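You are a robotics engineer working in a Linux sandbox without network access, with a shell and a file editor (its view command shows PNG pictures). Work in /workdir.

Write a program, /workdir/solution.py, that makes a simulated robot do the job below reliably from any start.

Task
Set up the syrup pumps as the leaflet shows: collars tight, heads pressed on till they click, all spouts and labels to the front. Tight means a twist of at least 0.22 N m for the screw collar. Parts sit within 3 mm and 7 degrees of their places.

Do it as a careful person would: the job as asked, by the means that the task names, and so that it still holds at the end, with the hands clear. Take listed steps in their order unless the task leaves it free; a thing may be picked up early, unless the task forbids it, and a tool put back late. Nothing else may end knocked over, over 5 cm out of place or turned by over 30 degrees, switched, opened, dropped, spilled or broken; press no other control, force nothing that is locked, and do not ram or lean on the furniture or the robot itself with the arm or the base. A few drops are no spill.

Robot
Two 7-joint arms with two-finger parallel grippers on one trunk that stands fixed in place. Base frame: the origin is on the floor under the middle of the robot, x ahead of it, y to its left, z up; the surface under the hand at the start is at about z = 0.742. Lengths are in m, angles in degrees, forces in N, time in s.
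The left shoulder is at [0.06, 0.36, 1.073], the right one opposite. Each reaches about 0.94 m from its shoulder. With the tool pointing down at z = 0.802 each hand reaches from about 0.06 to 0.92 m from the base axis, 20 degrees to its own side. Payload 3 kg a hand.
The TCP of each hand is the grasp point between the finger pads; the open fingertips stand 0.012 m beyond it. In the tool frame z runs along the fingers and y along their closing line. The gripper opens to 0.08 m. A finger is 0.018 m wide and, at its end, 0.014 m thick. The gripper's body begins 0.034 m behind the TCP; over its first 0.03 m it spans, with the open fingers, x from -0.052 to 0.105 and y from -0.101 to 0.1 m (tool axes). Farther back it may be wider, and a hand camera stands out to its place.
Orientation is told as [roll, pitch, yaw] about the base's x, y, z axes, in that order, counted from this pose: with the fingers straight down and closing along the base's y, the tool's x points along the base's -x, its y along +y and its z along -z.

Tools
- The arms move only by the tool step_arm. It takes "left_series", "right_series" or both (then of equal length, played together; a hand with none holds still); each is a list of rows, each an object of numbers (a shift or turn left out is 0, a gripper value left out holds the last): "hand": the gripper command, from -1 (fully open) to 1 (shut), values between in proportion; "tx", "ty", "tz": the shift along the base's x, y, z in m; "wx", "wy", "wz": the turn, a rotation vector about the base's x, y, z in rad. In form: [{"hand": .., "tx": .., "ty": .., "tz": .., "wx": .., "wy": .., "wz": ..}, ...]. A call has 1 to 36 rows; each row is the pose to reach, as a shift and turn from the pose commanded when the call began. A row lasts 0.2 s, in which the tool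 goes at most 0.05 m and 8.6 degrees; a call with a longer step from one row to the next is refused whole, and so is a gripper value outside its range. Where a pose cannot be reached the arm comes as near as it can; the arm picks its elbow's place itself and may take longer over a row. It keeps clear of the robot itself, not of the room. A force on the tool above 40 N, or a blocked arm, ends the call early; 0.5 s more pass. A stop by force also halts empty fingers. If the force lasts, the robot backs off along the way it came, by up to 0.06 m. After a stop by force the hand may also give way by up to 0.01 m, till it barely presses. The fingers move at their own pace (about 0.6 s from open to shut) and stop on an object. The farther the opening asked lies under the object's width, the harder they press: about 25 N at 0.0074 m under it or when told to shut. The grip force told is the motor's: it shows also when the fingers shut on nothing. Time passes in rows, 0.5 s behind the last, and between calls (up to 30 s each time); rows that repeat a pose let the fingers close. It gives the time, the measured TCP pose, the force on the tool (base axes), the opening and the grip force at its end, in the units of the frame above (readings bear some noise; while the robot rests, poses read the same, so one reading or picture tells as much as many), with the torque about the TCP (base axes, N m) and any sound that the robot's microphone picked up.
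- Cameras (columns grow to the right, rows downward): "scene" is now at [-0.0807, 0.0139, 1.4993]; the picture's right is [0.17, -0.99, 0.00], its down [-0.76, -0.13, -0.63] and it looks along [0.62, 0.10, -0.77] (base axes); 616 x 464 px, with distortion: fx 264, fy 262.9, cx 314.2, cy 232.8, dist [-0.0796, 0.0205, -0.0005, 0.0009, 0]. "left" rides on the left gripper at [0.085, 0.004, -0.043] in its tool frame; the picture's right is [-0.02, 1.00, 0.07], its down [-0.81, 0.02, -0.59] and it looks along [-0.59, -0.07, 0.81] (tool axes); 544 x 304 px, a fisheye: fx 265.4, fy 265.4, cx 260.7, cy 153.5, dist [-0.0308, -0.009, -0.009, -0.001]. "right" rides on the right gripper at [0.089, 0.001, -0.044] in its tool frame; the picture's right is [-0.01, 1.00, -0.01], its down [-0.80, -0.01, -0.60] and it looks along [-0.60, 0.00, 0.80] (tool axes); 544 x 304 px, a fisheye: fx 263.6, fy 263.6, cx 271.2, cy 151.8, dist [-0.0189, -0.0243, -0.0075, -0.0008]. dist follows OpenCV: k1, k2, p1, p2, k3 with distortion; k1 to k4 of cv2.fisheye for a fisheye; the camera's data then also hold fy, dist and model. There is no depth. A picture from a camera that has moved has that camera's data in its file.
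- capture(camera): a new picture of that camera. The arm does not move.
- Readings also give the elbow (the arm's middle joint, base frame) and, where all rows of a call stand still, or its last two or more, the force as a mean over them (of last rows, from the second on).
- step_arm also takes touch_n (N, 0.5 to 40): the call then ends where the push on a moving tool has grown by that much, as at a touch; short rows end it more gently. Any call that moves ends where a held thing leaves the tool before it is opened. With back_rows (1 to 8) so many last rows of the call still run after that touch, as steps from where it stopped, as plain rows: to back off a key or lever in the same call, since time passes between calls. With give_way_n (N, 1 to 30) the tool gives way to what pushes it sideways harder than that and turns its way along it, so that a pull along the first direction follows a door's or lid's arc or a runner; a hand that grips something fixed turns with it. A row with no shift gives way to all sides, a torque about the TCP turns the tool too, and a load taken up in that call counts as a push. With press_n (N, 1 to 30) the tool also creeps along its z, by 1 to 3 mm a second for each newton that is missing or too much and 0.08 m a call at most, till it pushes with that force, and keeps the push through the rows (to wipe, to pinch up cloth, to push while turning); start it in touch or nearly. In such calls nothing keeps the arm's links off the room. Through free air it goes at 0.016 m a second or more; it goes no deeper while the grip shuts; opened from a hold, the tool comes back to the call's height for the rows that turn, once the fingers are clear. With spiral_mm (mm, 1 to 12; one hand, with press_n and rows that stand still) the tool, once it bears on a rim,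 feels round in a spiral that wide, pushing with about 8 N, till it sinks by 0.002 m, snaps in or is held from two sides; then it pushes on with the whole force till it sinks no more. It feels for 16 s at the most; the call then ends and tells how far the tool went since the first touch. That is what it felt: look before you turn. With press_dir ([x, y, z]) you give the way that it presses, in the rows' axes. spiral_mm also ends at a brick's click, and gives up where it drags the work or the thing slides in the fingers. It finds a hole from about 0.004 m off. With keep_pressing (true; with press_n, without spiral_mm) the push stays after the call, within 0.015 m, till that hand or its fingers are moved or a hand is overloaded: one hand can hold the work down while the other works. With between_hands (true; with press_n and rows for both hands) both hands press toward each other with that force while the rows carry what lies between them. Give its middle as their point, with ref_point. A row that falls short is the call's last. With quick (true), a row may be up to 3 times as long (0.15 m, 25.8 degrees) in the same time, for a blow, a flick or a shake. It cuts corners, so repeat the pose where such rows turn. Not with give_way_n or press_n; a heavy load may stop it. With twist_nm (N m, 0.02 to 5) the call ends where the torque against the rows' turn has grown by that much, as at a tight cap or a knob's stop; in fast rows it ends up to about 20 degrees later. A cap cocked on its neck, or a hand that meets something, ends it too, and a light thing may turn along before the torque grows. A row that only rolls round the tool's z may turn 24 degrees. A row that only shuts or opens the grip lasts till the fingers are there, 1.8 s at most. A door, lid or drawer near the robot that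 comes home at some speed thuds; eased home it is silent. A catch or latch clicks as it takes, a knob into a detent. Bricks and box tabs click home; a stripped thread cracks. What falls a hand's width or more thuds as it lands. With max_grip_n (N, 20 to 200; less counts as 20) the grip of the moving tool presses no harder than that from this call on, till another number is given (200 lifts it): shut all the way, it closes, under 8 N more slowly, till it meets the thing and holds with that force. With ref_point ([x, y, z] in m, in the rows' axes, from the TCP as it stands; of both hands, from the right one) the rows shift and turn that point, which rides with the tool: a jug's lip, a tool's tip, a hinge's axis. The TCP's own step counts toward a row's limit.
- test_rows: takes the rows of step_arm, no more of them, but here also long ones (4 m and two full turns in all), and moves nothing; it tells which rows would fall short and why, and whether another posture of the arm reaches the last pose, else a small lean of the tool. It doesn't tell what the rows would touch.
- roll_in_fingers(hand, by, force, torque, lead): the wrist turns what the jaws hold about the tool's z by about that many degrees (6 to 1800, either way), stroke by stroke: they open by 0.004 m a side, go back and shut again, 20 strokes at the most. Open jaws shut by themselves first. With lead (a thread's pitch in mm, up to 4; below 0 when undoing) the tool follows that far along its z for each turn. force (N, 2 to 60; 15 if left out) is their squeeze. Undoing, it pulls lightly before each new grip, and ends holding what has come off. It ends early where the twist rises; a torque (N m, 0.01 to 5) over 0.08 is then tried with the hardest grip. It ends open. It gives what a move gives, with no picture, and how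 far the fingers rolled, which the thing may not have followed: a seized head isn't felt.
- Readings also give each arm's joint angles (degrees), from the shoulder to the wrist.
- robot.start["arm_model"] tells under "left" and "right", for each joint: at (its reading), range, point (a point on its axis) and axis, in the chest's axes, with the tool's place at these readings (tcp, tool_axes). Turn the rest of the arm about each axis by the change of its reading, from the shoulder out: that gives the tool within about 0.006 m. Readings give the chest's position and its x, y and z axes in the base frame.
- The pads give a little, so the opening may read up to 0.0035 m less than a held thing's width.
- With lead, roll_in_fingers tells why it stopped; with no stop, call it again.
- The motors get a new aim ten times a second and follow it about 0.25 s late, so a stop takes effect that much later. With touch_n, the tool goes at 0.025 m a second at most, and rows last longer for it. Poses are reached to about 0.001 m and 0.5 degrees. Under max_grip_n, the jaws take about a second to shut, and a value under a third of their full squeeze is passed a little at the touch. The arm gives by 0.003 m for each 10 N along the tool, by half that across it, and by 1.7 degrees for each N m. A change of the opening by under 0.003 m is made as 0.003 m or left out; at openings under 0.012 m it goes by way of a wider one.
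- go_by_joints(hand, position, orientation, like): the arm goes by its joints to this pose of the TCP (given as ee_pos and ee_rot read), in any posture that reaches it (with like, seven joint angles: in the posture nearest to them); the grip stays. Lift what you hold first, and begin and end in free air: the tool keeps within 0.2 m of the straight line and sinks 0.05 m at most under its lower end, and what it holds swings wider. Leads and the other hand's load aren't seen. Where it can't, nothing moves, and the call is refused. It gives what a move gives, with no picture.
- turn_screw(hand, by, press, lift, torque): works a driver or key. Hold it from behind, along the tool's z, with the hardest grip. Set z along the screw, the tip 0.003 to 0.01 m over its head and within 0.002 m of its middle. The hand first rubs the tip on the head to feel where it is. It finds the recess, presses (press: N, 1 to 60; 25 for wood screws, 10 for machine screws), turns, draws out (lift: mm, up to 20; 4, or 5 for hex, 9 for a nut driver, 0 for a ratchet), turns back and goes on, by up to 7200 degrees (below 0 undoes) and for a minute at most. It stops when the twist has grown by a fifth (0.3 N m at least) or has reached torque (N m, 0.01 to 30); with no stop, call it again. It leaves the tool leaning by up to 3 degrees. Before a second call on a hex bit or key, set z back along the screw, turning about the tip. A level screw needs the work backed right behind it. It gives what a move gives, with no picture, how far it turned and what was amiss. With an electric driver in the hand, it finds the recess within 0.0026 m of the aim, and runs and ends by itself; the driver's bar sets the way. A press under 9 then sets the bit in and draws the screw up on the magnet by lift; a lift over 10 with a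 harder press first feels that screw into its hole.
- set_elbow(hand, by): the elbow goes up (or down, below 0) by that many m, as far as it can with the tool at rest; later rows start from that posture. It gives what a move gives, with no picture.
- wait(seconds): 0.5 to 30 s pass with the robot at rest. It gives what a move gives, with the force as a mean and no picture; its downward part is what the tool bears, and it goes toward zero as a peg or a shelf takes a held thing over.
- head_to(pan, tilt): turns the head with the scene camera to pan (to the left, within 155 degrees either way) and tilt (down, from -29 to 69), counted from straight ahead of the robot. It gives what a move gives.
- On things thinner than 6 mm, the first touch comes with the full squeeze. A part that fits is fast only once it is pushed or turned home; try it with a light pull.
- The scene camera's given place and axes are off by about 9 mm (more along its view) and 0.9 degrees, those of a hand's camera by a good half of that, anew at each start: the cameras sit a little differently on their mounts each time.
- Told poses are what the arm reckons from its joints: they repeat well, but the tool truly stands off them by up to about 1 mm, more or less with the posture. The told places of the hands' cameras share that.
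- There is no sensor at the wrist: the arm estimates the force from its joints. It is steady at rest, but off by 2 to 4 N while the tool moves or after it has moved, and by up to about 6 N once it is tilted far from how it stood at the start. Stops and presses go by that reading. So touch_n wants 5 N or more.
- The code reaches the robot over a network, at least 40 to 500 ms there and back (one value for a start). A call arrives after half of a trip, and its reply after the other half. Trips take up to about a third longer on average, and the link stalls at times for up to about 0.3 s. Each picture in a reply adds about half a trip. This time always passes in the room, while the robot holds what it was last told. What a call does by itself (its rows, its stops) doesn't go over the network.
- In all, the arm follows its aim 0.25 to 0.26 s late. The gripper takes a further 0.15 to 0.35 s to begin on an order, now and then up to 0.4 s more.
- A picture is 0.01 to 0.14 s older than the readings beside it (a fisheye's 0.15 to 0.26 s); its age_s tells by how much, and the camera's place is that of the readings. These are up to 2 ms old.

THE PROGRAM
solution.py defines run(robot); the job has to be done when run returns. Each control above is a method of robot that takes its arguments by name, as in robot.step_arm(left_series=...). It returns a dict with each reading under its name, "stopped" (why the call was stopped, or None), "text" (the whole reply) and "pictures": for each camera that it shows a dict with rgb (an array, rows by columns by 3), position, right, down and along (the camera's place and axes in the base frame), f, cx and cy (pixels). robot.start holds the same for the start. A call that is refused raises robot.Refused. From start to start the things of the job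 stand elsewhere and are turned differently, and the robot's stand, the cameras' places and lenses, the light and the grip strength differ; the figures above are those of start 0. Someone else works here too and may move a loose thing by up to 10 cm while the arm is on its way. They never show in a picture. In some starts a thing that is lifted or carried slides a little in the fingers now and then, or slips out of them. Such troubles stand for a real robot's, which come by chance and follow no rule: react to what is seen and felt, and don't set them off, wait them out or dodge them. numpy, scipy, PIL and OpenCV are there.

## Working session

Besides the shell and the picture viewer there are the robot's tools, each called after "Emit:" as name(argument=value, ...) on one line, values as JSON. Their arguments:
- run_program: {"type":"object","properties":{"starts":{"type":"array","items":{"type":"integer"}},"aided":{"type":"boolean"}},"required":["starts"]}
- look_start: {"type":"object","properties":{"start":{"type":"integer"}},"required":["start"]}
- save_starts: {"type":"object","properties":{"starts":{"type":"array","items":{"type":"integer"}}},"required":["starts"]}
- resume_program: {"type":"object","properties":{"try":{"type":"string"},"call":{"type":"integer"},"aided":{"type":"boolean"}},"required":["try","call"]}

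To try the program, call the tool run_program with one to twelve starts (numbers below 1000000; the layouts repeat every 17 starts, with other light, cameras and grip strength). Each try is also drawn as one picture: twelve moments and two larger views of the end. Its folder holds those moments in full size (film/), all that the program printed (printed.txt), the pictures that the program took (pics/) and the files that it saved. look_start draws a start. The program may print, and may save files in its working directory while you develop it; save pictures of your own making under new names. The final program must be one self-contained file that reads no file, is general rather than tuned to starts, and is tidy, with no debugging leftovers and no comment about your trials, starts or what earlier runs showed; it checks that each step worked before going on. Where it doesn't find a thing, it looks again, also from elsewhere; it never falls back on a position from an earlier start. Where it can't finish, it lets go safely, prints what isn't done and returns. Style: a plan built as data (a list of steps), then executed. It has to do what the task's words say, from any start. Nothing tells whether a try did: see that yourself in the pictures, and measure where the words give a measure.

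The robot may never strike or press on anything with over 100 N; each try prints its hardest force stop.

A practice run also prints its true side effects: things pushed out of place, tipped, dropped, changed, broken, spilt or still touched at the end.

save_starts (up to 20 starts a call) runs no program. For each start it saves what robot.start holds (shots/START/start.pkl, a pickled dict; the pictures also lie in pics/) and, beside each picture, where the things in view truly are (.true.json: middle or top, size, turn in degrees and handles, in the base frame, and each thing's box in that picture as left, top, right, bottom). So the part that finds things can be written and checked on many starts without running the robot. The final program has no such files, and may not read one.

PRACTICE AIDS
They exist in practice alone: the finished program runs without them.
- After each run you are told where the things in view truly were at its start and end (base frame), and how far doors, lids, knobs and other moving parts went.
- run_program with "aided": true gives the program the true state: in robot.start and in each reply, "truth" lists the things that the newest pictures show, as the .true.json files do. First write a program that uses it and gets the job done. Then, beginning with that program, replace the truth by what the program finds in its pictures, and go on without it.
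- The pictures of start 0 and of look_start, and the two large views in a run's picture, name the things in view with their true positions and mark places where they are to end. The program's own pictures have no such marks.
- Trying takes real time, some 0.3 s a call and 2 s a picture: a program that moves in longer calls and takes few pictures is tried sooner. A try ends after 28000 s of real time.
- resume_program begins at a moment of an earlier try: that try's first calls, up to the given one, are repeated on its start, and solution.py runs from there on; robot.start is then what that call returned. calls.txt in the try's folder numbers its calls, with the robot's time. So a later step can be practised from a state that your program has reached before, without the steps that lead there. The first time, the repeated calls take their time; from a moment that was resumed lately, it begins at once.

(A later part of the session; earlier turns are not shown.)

View /workdir/tmp/ov0.png

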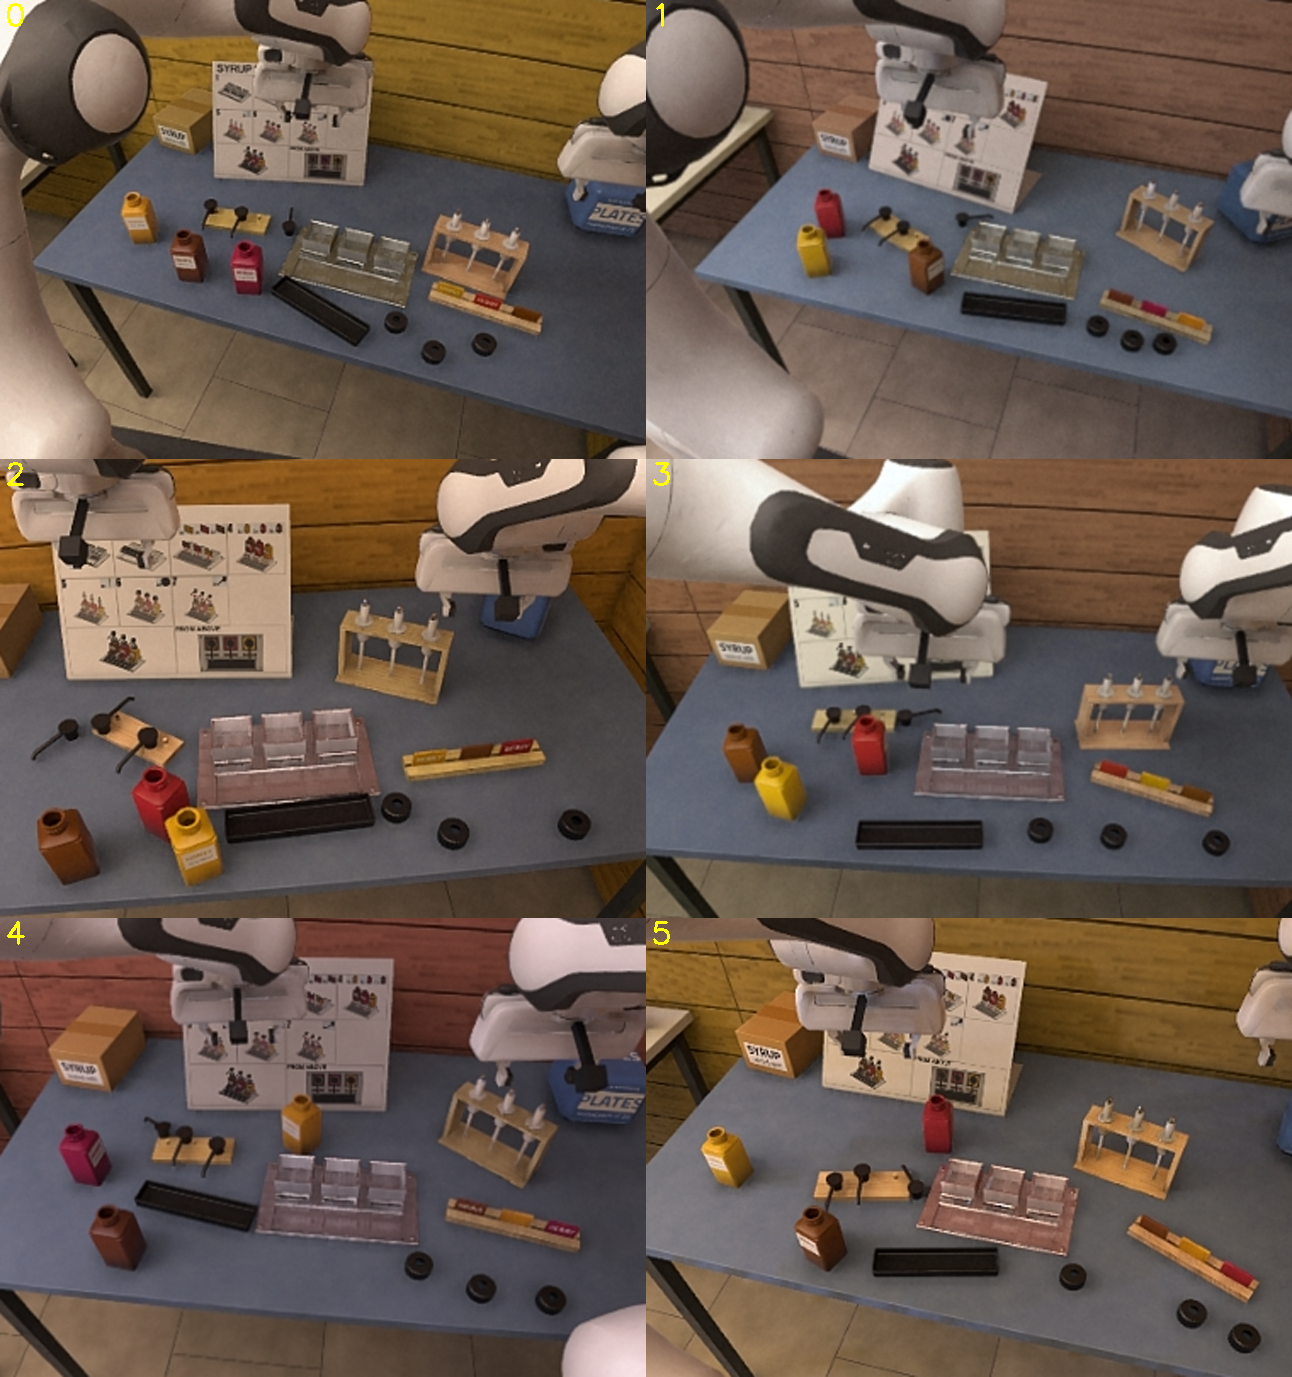

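View /workdir/tmp/ov1.png

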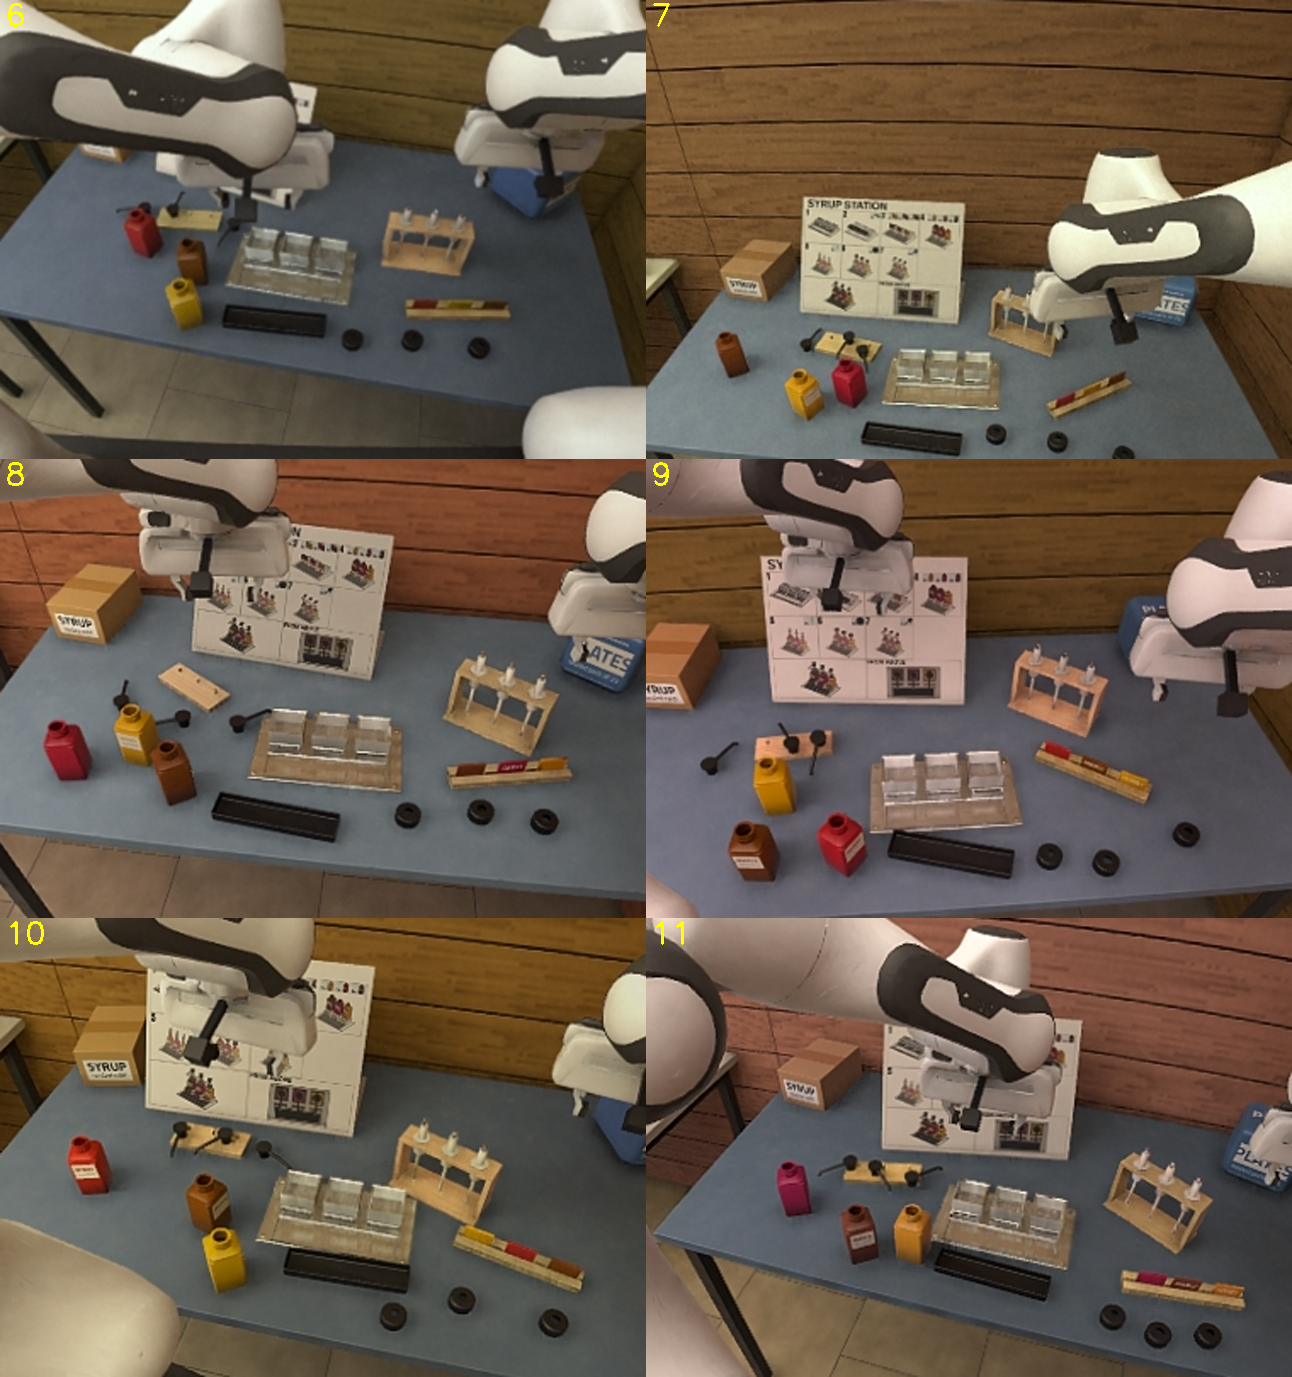

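View /workdir/tmp/ov2.png

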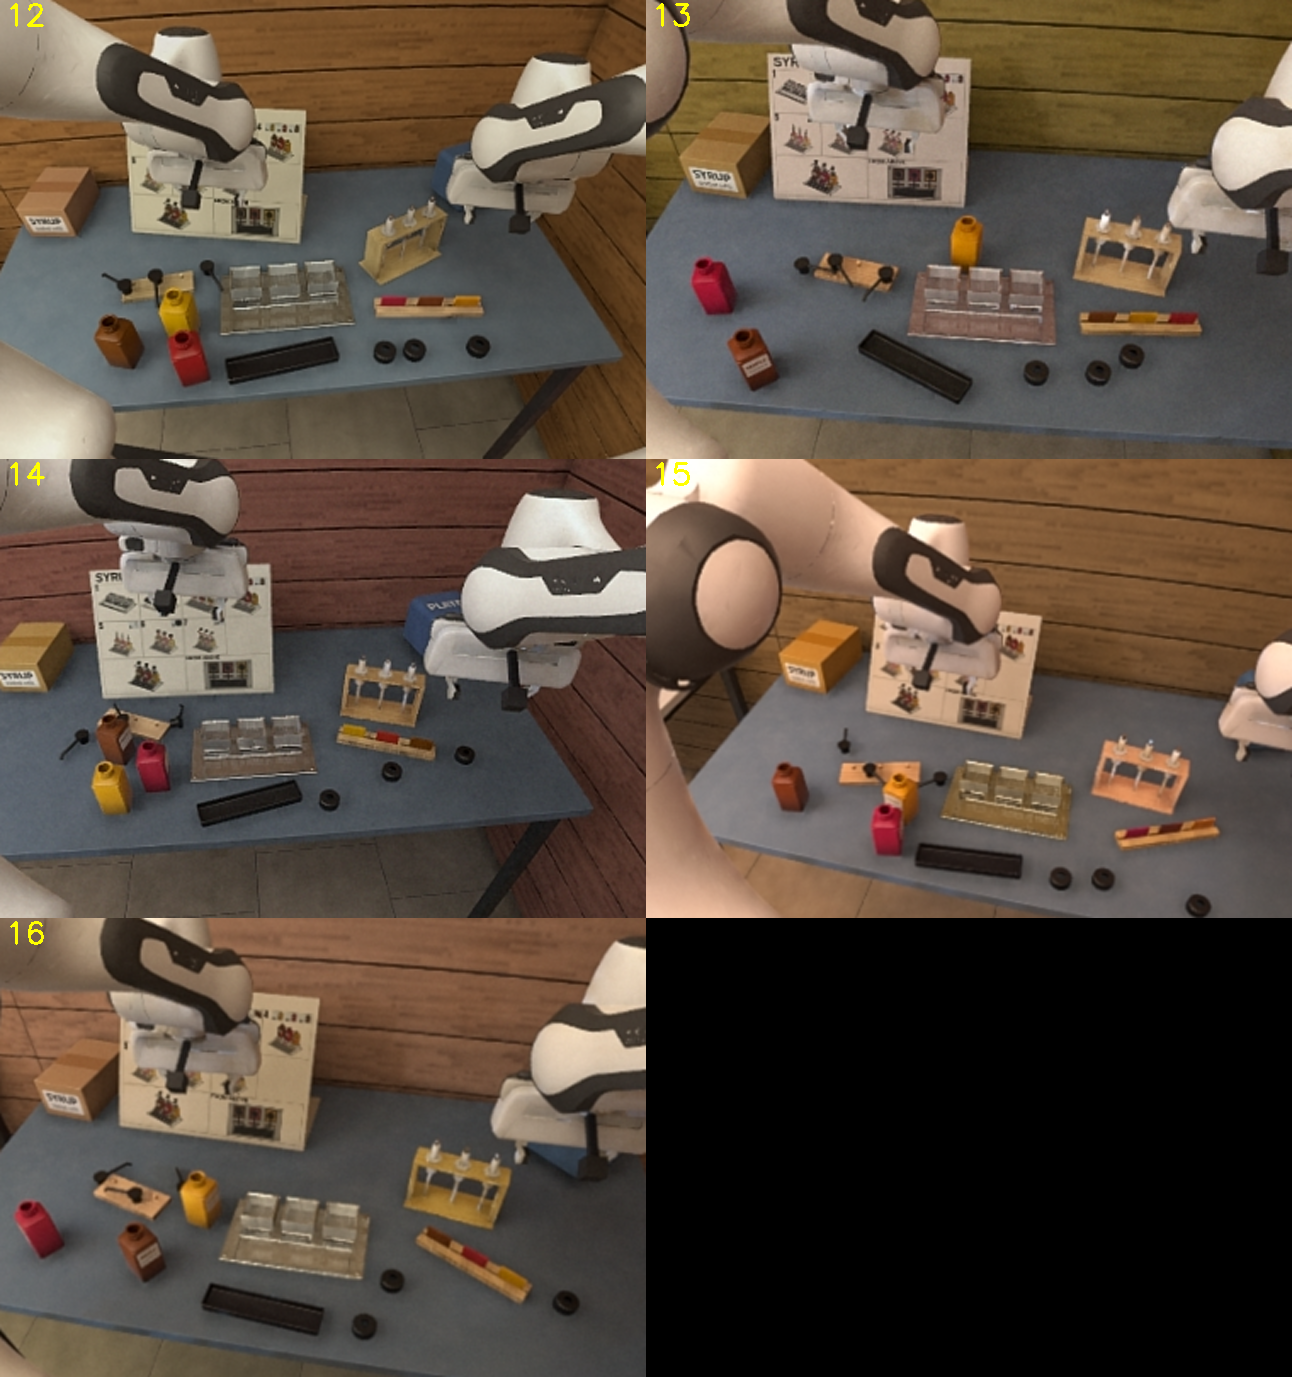

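```bash
cd /workdir; cat > tmp/ov2.py <<'E'
import pickle,json,numpy as np
for s in range(17):
    th={}
    for c in('scene','left','right'):
        for t in json.load(open(f'shots/{s}/pics/000_{c}.true.json'))['things']:
            th[(t['name'],tuple(t['centre']))]=t
    out=[]
    for k in sorted(th,key=lambda k:k[0].split()[1]):
        t=th[k];n=t['name'].split()
        out.append(f"{n[0][0]}{n[1][:2]}({t['centre'][0]:.2f},{t['centre'][1]:.2f},{t['yaw']:.0f}"+(f",T{t['tilt']}" if t['tilt'] else '')+")")
    print(s,[t['size'][0] for t in th.values() if 'trough' in t['name']],' '.join(out))
E
python3 tmp/ov2.py
```

```text
0 [0.22] mbo(0.53,0.37,-88) bbo(0.51,0.24,-85) hbo(0.62,0.52,-78) sco(0.46,-0.07,-87) sco(0.40,-0.15,-126) sco(0.43,-0.25,97) phe(0.69,0.39,-88) phe(0.67,0.31,-94) phe(0.72,0.19,97) mpl(0.51,-0.33,76) bpl(0.53,-0.26,-104) hpl(0.55,-0.18,-104) pst(0.64,-0.17,5) pst(0.63,-0.23,-154) pst(0.61,-0.28,8) dtr(0.47,0.08,-119)
1 [0.213] mbo(0.57,0.35,-22) bbo(0.66,0.63,116) hbo(0.53,0.60,30) sco(0.56,-0.01,-90) sco(0.55,-0.09,-101) sco(0.56,-0.15,-79) phe(0.70,0.54,-112) phe(0.67,0.48,-114) phe(0.80,0.32,31) mpl(0.64,-0.05,83) bpl(0.63,-0.11,83) hpl(0.62,-0.19,81) pst(0.89,-0.06,-59) pst(0.86,-0.11,-149) pst(0.84,-0.16,2) dtr(0.55,0.16,100)
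2 [0.227] mbo(0.34,0.35,-158) bbo(0.41,0.23,152) hbo(0.35,0.17,-64) sco(0.45,-0.12,-179) sco(0.41,-0.20,-125) sco(0.43,-0.39,106) phe(0.57,0.47,-127) phe(0.63,0.37,63) phe(0.54,0.31,-119) mpl(0.56,-0.25,101) bpl(0.57,-0.32,-79) hpl(0.54,-0.17,-79) pst(0.78,-0.07,-157) pst(0.76,-0.13,141) pst(0.74,-0.18,-118) dtr(0.43,0.03,100)
3 [0.217] mbo(0.55,0.46,97) bbo(0.59,0.23,6) hbo(0.47,0.36,168) sco(0.46,-0.09,-71) sco(0.45,-0.22,-62) sco(0.45,-0.40,106) phe(0.66,0.34,-102) phe(0.68,0.28,-111) phe(0.72,0.15,24) mpl(0.54,-0.38,72) bpl(0.59,-0.23,72) hpl(0.57,-0.30,72) pst(0.71,-0.21,163) pst(0.71,-0.27,-77) pst(0.72,-0.32,45) dtr(0.43,0.12,95)
4 [0.223] mbo(0.43,0.27,75) bbo(0.63,0.36,-16) hbo(0.68,-0.05,-140) sco(0.37,-0.23,51) sco(0.32,-0.32,-76) sco(0.29,-0.43,179) phe(0.74,0.25,127,T17) phe(0.67,0.19,-104) phe(0.63,0.13,-109) mpl(0.48,-0.34,-112) bpl(0.42,-0.49,-112) hpl(0.45,-0.41,68) pst(0.67,-0.39,173) pst(0.63,-0.43,-154) pst(0.59,-0.47,157) dtr(0.53,0.15,-110)
5 [0.203] mbo(0.45,0.33,-117) bbo(0.73,0.18,90) hbo(0.61,0.56,-105) sco(0.44,-0.07,7) sco(0.39,-0.25,73) sco(0.36,-0.32,114) phe(0.56,0.35,-89) phe(0.59,0.30,-84) phe(0.62,0.22,122,T1) mpl(0.54,-0.20,56) bpl(0.46,-0.33,56) hpl(0.50,-0.27,56) pst(0.72,-0.12,133) pst(0.69,-0.17,-164) pst(0.68,-0.22,-169) dtr(0.45,0.15,97)
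6 [0.202] mbo(0.51,0.22,96) bbo(0.59,0.34,67) hbo(0.41,0.22,25) sco(0.36,-0.10,-126) sco(0.36,-0.22,29) sco(0.35,-0.35,-124) phe(0.70,0.41,-176) phe(0.72,0.30,82) phe(0.63,0.17,-115) mpl(0.44,-0.39,91) bpl(0.44,-0.25,89) hpl(0.44,-0.32,91) pst(0.59,-0.21,34) pst(0.58,-0.27,-126) pst(0.57,-0.32,-161) dtr(0.40,0.05,-95)
7 [0.201] mbo(0.77,0.39,-158) bbo(0.64,0.10,54) hbo(0.62,0.20,-43) sco(0.49,-0.19,-87) sco(0.45,-0.30,-144) sco(0.40,-0.42,50) phe(0.85,0.21,63) phe(0.79,0.12,-115,T3) phe(0.74,0.07,-82) mpl(0.58,-0.48,107) bpl(0.54,-0.35,107) hpl(0.56,-0.42,107) pst(0.82,-0.28,146) pst(0.78,-0.33,-55) pst(0.75,-0.37,136) dtr(0.51,-0.01,-107)
8 [0.207] mbo(0.52,0.26,30) bbo(0.55,0.46,97) hbo(0.59,0.35,-103) sco(0.48,-0.12,-49) sco(0.49,-0.25,-47) sco(0.48,-0.35,-39) phe(0.75,0.42,99) phe(0.67,0.32,-162) phe(0.69,0.16,37) mpl(0.57,-0.24,98) bpl(0.58,-0.31,-81) hpl(0.59,-0.38,98) pst(0.74,-0.26,-114) pst(0.71,-0.30,148) pst(0.68,-0.35,-141) dtr(0.47,0.09,80)
9 [0.213] mbo(0.32,0.35,-84) bbo(0.35,0.21,-27) hbo(0.45,0.36,106) sco(0.40,-0.13,-125) sco(0.39,-0.23,21) sco(0.47,-0.37,-103) phe(0.54,0.51,69) phe(0.60,0.40,130) phe(0.56,0.33,-90,T16) mpl(0.60,-0.21,-112) bpl(0.62,-0.14,68) hpl(0.57,-0.28,-112) pst(0.79,-0.09,114) pst(0.77,-0.14,33) pst(0.74,-0.19,152) dtr(0.38,0.04,-94)
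10 [0.204] mbo(0.42,0.44,-8) bbo(0.41,0.69,-63) hbo(0.33,0.36,44) sco(0.36,0.09,-9) sco(0.43,-0.00,-80) sco(0.45,-0.14,93) phe(0.56,0.60,-74) phe(0.58,0.53,-119) phe(0.60,0.41,-20) mpl(0.54,-0.14,86) bpl(0.55,-0.07,86) hpl(0.55,0.00,86) pst(0.66,0.14,2) pst(0.65,0.09,73) pst(0.64,0.04,-105) dtr(0.41,0.19,-78)
11 [0.215] mbo(0.48,0.35,-52) bbo(0.56,0.53,118) hbo(0.51,0.25,87) sco(0.47,-0.13,-26) sco(0.46,-0.21,-174) sco(0.48,-0.30,24) phe(0.67,0.48,-136) phe(0.67,0.38,-43) phe(0.71,0.29,49) mpl(0.57,-0.26,-85) bpl(0.56,-0.19,97) hpl(0.57,-0.33,-85) pst(0.78,-0.14,83) pst(0.74,-0.19,-53) pst(0.71,-0.24,-71) dtr(0.50,0.09,88)
12 [0.225] mbo(0.34,0.44,177) bbo(0.33,0.29,117) hbo(0.43,0.34,-177) sco(0.42,-0.08,-35) sco(0.44,-0.14,-66) sco(0.46,-0.28,-155) phe(0.52,0.53,156) phe(0.51,0.43,-70,T7) phe(0.57,0.32,-50) mpl(0.56,-0.18,97) bpl(0.55,-0.10,97) hpl(0.56,-0.26,97) pst(0.67,-0.07,51) pst(0.71,-0.12,65) pst(0.74,-0.17,-18) dtr(0.38,0.12,112)
13 [0.198] mbo(0.36,0.42,-46) bbo(0.50,0.55,104) hbo(0.68,0.13,86) sco(0.44,-0.03,114) sco(0.46,-0.12,177) sco(0.50,-0.18,-88) phe(0.60,0.40,-8,T5) phe(0.59,0.34,-48) phe(0.57,0.27,-113) mpl(0.56,-0.13,100) bpl(0.59,-0.27,99) hpl(0.58,-0.20,99) pst(0.70,-0.12,41) pst(0.70,-0.17,106) pst(0.69,-0.22,113) dtr(0.42,0.17,-111)
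14 [0.209] mbo(0.58,0.47,-7) bbo(0.51,0.36,15) hbo(0.45,0.43,103) sco(0.52,0.01,-21) sco(0.61,-0.12,-170) sco(0.69,-0.28,167) phe(0.58,0.59,-108) phe(0.69,0.52,129) phe(0.72,0.38,73,T75) mpl(0.69,-0.18,83) bpl(0.70,-0.11,83) hpl(0.71,-0.04,83) pst(0.82,-0.04,-28) pst(0.82,-0.09,-49) pst(0.81,-0.15,86) dtr(0.49,0.16,-63)
15 [0.198] mbo(0.48,0.56,-168) bbo(0.44,0.32,15) hbo(0.52,0.33,-103) sco(0.46,-0.00,139) sco(0.48,-0.08,-157) sco(0.47,-0.25,-111) phe(0.68,0.54,114) phe(0.58,0.41,-30) phe(0.61,0.30,-136) mpl(0.63,-0.19,116) bpl(0.59,-0.13,116) hpl(0.66,-0.25,116) pst(0.73,-0.07,148) pst(0.73,-0.12,36) pst(0.73,-0.17,79) dtr(0.45,0.17,-81)
16 [0.198] mbo(0.44,0.36,-36) bbo(0.46,0.57,-129) hbo(0.58,0.29,-16) sco(0.38,-0.02,-85) sco(0.47,-0.06,-115) sco(0.47,-0.35,-26) phe(0.66,0.51,54) phe(0.59,0.46,172) phe(0.66,0.37,121) mpl(0.57,-0.14,59) bpl(0.54,-0.20,59) hpl(0.50,-0.26,59) pst(0.69,-0.12,22) pst(0.68,-0.17,68) pst(0.67,-0.22,65) dtr(0.39,0.14,-96)
```

```bash
cd /workdir; mkdir -p dev; cat > dev/base0.py <<'E'
import math, pickle, os, sys, time
import numpy as np, cv2
from scipy.spatial.transform import Rotation as Rot
R0=np.diag([-1.,1.,-1.])
def rz(a): return Rot.from_euler('z',a,degrees=True).as_matrix()
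def ry(a): return Rot.from_euler('y',a,degrees=True).as_matrix()
def rx(a): return Rot.from_euler('x',a,degrees=True).as_matrix()
def ori(yaw=0,pitch=0,roll=0): return rz(yaw)@ry(pitch)@rx(roll)@R0
class Bot:
    def __init__(s,robot):
        s.r=robot; s.last=robot.start; s.n=0
    def pose(s,h):
        return np.array(s.last[h+'_ee_pos']), Rot.from_euler('xyz',s.last[h+'_ee_rot'],degrees=True).as_matrix()@R0
    def call(s,name,**k):
        r=getattr(s.r,name)(**k)
        if 'left_ee_pos' in r or 'right_ee_pos' in r: s.last={**s.last,**r}
        return r
    def move(s,h,p=None,R=None,hand=None,step=0.04,hold=0,**kw):
        p0,Ra=s.pose(h)
        p=p0 if p is None else np.array(p,float); R=Ra if R is None else R
        w=Rot.from_matrix(R@Ra.T).as_rotvec(); d=p-p0
        n=max(1,int(np.ceil(np.linalg.norm(d)/step)),int(np.ceil(np.degrees(np.linalg.norm(w))/8)))
        done=0
        while done<n:
            m=min(34-hold,n-done); rows=[]
            for i in list(range(1,m+1))+[m]*hold:
                row=dict(zip(('tx','ty','tz','wx','wy','wz'),map(float,np.r_[d,w]*i/n)))
                if hand is not None: row['hand']=hand
                rows.append(row)
            r=s.call('step_arm',**{h+'_series':rows},**kw); done+=m
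            if r['stopped']: print('STOP',r['stopped']); break
        return r
    def grip(s,h,w,**kw):
        return s.call('step_arm',**{h+'_series':[{'hand':float(np.clip(1-w/0.04,-1,1))}]*2},**kw)
    def snap(s,cam,name=None):
        r=s.call('capture',camera=cam); p=r['pictures'][cam]
        s.n+=1; name=name or 'p%02d'%s.n
        pickle.dump({'pic':p,'truth':r.get('truth'),'read':{k:v for k,v in s.last.items() if k not in('pictures','truth')}},open(name+'.pkl','wb'))
        return p
    def look(s,h,target,dist,yaw=0,pitch=0,name=None):
        R=ori(yaw,pitch); al=R@np.array([-0.6,0,0.8]); c=np.array(target)-al*dist
        p=c-R@np.array([0.087,0,-0.043])
        s.move(h,p,R); print(name,np.round(p,3),s.last[h+'_ee_pos'],s.last[h+'_ee_rot'],s.last[h+'_joint angles'])
        return s.snap(h,name)
E
cat dev/base0.py > solution.py; cat >> solution.py <<'E'
def run(robot):
    print(os.getcwd(), os.listdir('.'), os.cpu_count(), [a for a in dir(robot) if a[0]!='_'])
    b=Bot(robot)
    t=time.time()
    r=b.move('left',[0.6,0.2,1.1]); print(r['text'],r.keys(),list(r['pictures']),time.time()-t)
    b.look('left',[0.95,0.21,0.88],0.30,0,-20,'leaf0')
    b.look('left',[0.97,0.29,0.93],0.20,0,-20,'leaf1')
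    b.look('left',[0.97,0.14,0.93],0.20,0,-20,'leaf2')
    b.look('left',[0.93,0.14,0.80],0.20,0,-10,'leaf3')
    b.look('left',[0.93,0.29,0.80],0.20,0,-10,'leaf4')
    b.move('left',[0.6,0.3,1.1],ori())
    b.look('left',[0.68,0.3,0.76],0.22,0,30,'heads')
    b.move('left',[0.4,0.55,1.1],ori())
    b.look('right',[0.6,0.03,0.76],0.28,0,30,'rack0')
    b.look('right',[0.6,0.03,0.76],0.19,0,20,'rack1')
    b.look('right',[0.6,0.03,0.76],0.22,0,-10,'rack2')
    b.move('right',[0.5,-0.05,1.05],ori(45))
    b.look('right',[0.6,0.03,0.76],0.28,90,10,'rack3')
    b.move('right',[0.45,-0.2,1.05],ori())
    b.look('right',[0.627,-0.227,0.84],0.2,-17,-25,'stems')
    b.look('right',[0.526,-0.257,0.77],0.17,-14,0,'plates')
    b.look('right',[0.399,-0.149,0.755],0.12,0,0,'collar')
    b.move('right',[0.4,-0.5,1.1],ori())
    t=time.time(); b.snap('scene','scene'); print(time.time()-t)
E
```

```text
(no output)
```

Emit:
run_program(starts=[0], aided=true)

```text
start 0: the program ran to its end; ended at 50 s after 33 calls; force stops 0; side effects: none; picture: runs/003_start0/film.png
truly, at the start (base frame, m): drip trough middle [0.466, 0.083, 0.751], turned -119.0 degrees; maple plate middle [0.507, -0.333, 0.766], turned 76.0 degrees; maple bottle middle [0.527, 0.37, 0.801], turned -88.0 degrees; pump stem middle [0.644, -0.171, 0.826], turned 5.0 degrees; berry plate middle [0.526, -0.257, 0.766], turned -104.0 degrees; berry bottle middle [0.514, 0.239, 0.801], turned -85.0 degrees; pump stem middle [0.627, -0.227, 0.826], turned -154.0 degrees; honey plate middle [0.546, -0.181, 0.766], turned -104.0 degrees; honey bottle middle [0.623, 0.523, 0.801], turned -78.0 degrees; pump stem middle [0.61, -0.283, 0.826], turned 8.0 degrees; screw collar middle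 [0.458, -0.074, 0.752], turned -87.0 degrees; pump head middle [0.688, 0.386, 0.767], turned -88.0 degrees; screw collar middle [0.399, -0.149, 0.752], turned -126.0 degrees; pump head middle [0.673, 0.308, 0.767], turned -94.0 degrees; screw collar middle [0.433, -0.249, 0.752], turned 97.0 degrees; pump head middle [0.718, 0.191, 0.755], turned 97.0 degrees
truly, at the end (base frame, m): drip trough middle [0.466, 0.083, 0.751], turned -119.0 degrees; maple plate middle [0.507, -0.333, 0.766], turned 76.0 degrees; maple bottle middle [0.527, 0.37, 0.801], turned -88.0 degrees; pump stem middle [0.644, -0.171, 0.826], turned 5.0 degrees; berry plate middle [0.526, -0.257, 0.766], turned -104.0 degrees; berry bottle middle [0.514, 0.239, 0.801], turned -85.0 degrees; pump stem middle [0.627, -0.227, 0.826], turned -154.0 degrees; honey plate middle [0.546, -0.181, 0.766], turned -104.0 degrees; honey bottle middle [0.623, 0.523, 0.801], turned -78.0 degrees; pump stem middle [0.61, -0.283, 0.826], turned 8.0 degrees; screw collar middle [0.458, -0.074, 0.752], turned -87.0 degrees; pump head middle [0.688, 0.386, 0.767], turned -88.0 degrees; screw collar middle [0.399, -0.149, 0.752], turned -126.0 degrees; pump head middle [0.673, 0.308, 0.767], turned -94.0 degrees; screw collar middle [0.433, -0.249, 0.752], turned 97.0 degrees; pump head middle [0.718, 0.191, 0.755], turned 97.0 degrees
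eft_elbow: [0.1459, 0.335, 1.3871]
right_ee_pos: [0.5338, -0.3649, 1.0563]
right_ee_rot: [0.0, 0.0, 0.1]
right_wrist_force: [-1.1, -1.2, 0.3]
right_ft_torque: [0.21, -0.18, -0.02]
right_width: 0.0799
right_finger_force: 0.2
right_joint angles: [-0.6, -11.6, 0.0, 134.0, 0.0, 57.7, -0.6]
right_elbow: [0.077, -0.3601, 1.3989]
left joints allow a turn about the tool's z of: [220.0, -100.0]
chest position: [0.0002, -0.0001, 1.073]
chest axes: [[1.0, 0.0001, -0.0002], [-0.0001, 1.0, 0.0001], [0.0002, -0.0001, 1.0]]
head pan, tilt: [9.5, 50.7] dict_keys(['stopped', 'text', 't', 'left_ee_pos', 'left_ee_rot', 'left_wrist_force', 'left_ft_torque', 'left_width', 'left_finger_force', 'left_joint angles', 'left_elbow', 'right_ee_pos', 'right_ee_rot', 'right_wrist_force', 'right_ft_torque', 'right_width', 'right_finger_force', 'right_joint angles', 'right_elbow', "left joints allow a turn about the tool's z of", 'chest position', 'chest axes', 'head pan, tilt', 'truth', 'pictures']) [] 0.6128189563751221
leaf0 [0.795 0.21  1.033] [0.7959, 0.2106, 1.0329] [0.3, -19.7, -0.2] [13.1, 28.5, -1.2, 90.2, -5.6, 42.2, 15.6]
leaf1 [0.899 0.29  1.029] [0.8984, 0.2887, 1.0298] [-0.2, -19.9, -0.1] [5.3, 50.5, -0.3, 53.9, -1.5, 55.8, 5.7]
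leaf2 [0.899 0.14  1.029] [0.8985, 0.1603, 1.0274] [0.1, -20.3, 0.1] [14.9, 65.6, -1.8, 27.2, -3.7, 67.6, 15.3]
leaf3 [0.877 0.14  0.909] [0.8779, 0.1431, 0.9309] [0.0, -12.1, 0.2] [16.1, 71.6, -2.0, 27.4, -1.5, 69.3, 16.2]
leaf4 [0.877 0.29  0.909] [0.878, 0.2916, 0.9087] [-0.3, -10.1, 0.0] [5.6, 58.1, -1.3, 54.6, 0.6, 57.1, 4.7]
heads [0.708 0.3   0.898] [0.7076, 0.3003, 0.8982] [-0.2, 30.4, 0.2] [4.9, 50.3, -0.7, 65.1, 3.0, 94.9, 3.9]
rack0 [0.62  0.03  0.957] [0.6202, 0.0294, 0.9579] [0.0, 29.6, -0.1] [22.3, 51.8, 14.4, 56.0, 4.8, 98.2, 33.6]
rack1 [0.612 0.03  0.872] [0.6119, 0.0303, 0.8727] [-0.1, 20.3, 0.2] [23.3, 46.9, 12.7, 76.8, 1.7, 74.3, 32.5]
rack2 [0.533 0.03  0.883] [0.5331, 0.0294, 0.8819] [0.1, -10.0, -0.2] [35.3, 23.3, 4.7, 119.2, -16.3, 30.7, 53.3]
rack3 [ 0.6   -0.018  0.952] [0.6001, -0.0181, 0.9519] [0.0, 10.0, 90.1] [22.4, 26.5, 13.7, 99.5, -16.3, 61.5, -46.4]
stems [ 0.551 -0.204  0.932] [0.5517, -0.2036, 0.9322] [-0.4, -24.5, -17.0] [1.0, 3.1, 15.3, 142.9, -47.8, 19.5, 76.7]
plates [ 0.511 -0.253  0.863] [0.5112, -0.2526, 0.8624] [0.2, -0.1, -13.8] [-7.6, 8.9, 20.0, 144.6, -6.4, 27.0, 31.7]
collar [ 0.414 -0.149  0.808] [0.4135, -0.15, 0.8085] [-0.3, -0.4, -0.4] [6.1, 12.9, 20.8, 153.0, -19.0, 15.5, 45.2]
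0.8221702575683594
```

```bash
cd /workdir; ls runs/003_start0 runs/003_start0/pics | head -60; head -12 runs/003_start0/printed.txt; head -5 runs/003_start0/calls.txt | cut -c1-300; cat > dev/mont.py <<'E'
import sys,pickle,cv2,numpy as np
# mont.py out scale cols files...
out,sc,cols=sys.argv[1],float(sys.argv[2]),int(sys.argv[3]); ims=[]
for f in sys.argv[4:]:
    if f.endswith('.pkl'):
        im=pickle.load(open(f,'rb'))['pic']['rgb'][...,::-1]
    else: im=cv2.imread(f)
    if im.shape[0]==304: im=im[::-1,::-1]
    im=cv2.resize(im,None,fx=sc,fy=sc,interpolation=cv2.INTER_CUBIC if sc>=1 else cv2.INTER_AREA)
    cv2.putText(im,f.split('/')[-1][:-4],(5,15),0,0.5,(0,255,255),1); ims.append(im)
H=max(i.shape[0] for i in ims);W=max(i.shape[1] for i in ims)
ims=[np.pad(i,((0,H-i.shape[0]),(0,W-i.shape[1]),(0,0))) for i in ims]
while len(ims)%cols: ims.append(ims[0]*0)
cv2.imwrite(out,np.vstack([np.hstack(ims[i:i+cols]) for i in range(0,len(ims),cols)]))
E
cd runs/003_start0; D=$(dirname $(find . -name leaf0.pkl)); echo $D; python3 ../../dev/mont.py ../../tmp/a.png 1.7 2 $D/leaf{0,1,2,3,4}.pkl $D/heads.pkl;  python3 ../../dev/mont.py ../../tmp/b.png 1.7 2 $D/rack{0,1,2,3}.pkl $D/{stems,plates}.pkl
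```

```text
runs/003_start0:
calls.txt
collar.pkl
film
film.png
heads.pkl
leaf0.pkl
leaf1.pkl
leaf2.pkl
leaf3.pkl
leaf4.pkl
pics
plates.pkl
printed.txt
rack0.pkl
rack1.pkl
rack2.pkl
rack3.pkl
scene.pkl
solution.py
stems.pkl

runs/003_start0/pics:
000_left.json
000_left.png
000_right.json
000_right.png
000_scene.json
000_scene.png
003_left.json
003_left.png
006_left.json
006_left.png
008_left.json
008_left.png
011_left.json
011_left.png
013_left.json
013_left.png
017_left.json
017_left.png
021_right.json
021_right.png
024_right.json
024_right.png
026_right.json
026_right.png
030_right.json
030_right.png
034_right.json
034_right.png
036_right.json
036_right.png
038_right.json
038_right.png
041_scene.json
041_scene.png
/workdir/runs/003_start0 ['.link', 'solution.py', 'printed.txt', 'pics'] 2 ['Refused', 'start']
t: 1.3
left_ee_pos: [0.5997, 0.1996, 1.0999]
left_ee_rot: [-0.1, -0.1, 0.1]
left_wrist_force: [0.7, -0.6, -2.0]
left_ft_torque: [-0.07, 0.04, -0.05]
left_width: 0.0799
left_finger_force: 0.0
left_joint angles: [15.1, 1.3, 1.4, 112.6, 0.0, 65.9, 16.6]
left_elbow: [0.1459, 0.335, 1.3871]
right_ee_pos: [0.5338, -0.3649, 1.0563]
right_ee_rot: [0.0, 0.0, 0.1]
1 1.3 s step_arm
2 3.6 s step_arm
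3 4.0 s capture
4 5.8 s step_arm
5 6.1 s capture
.
```

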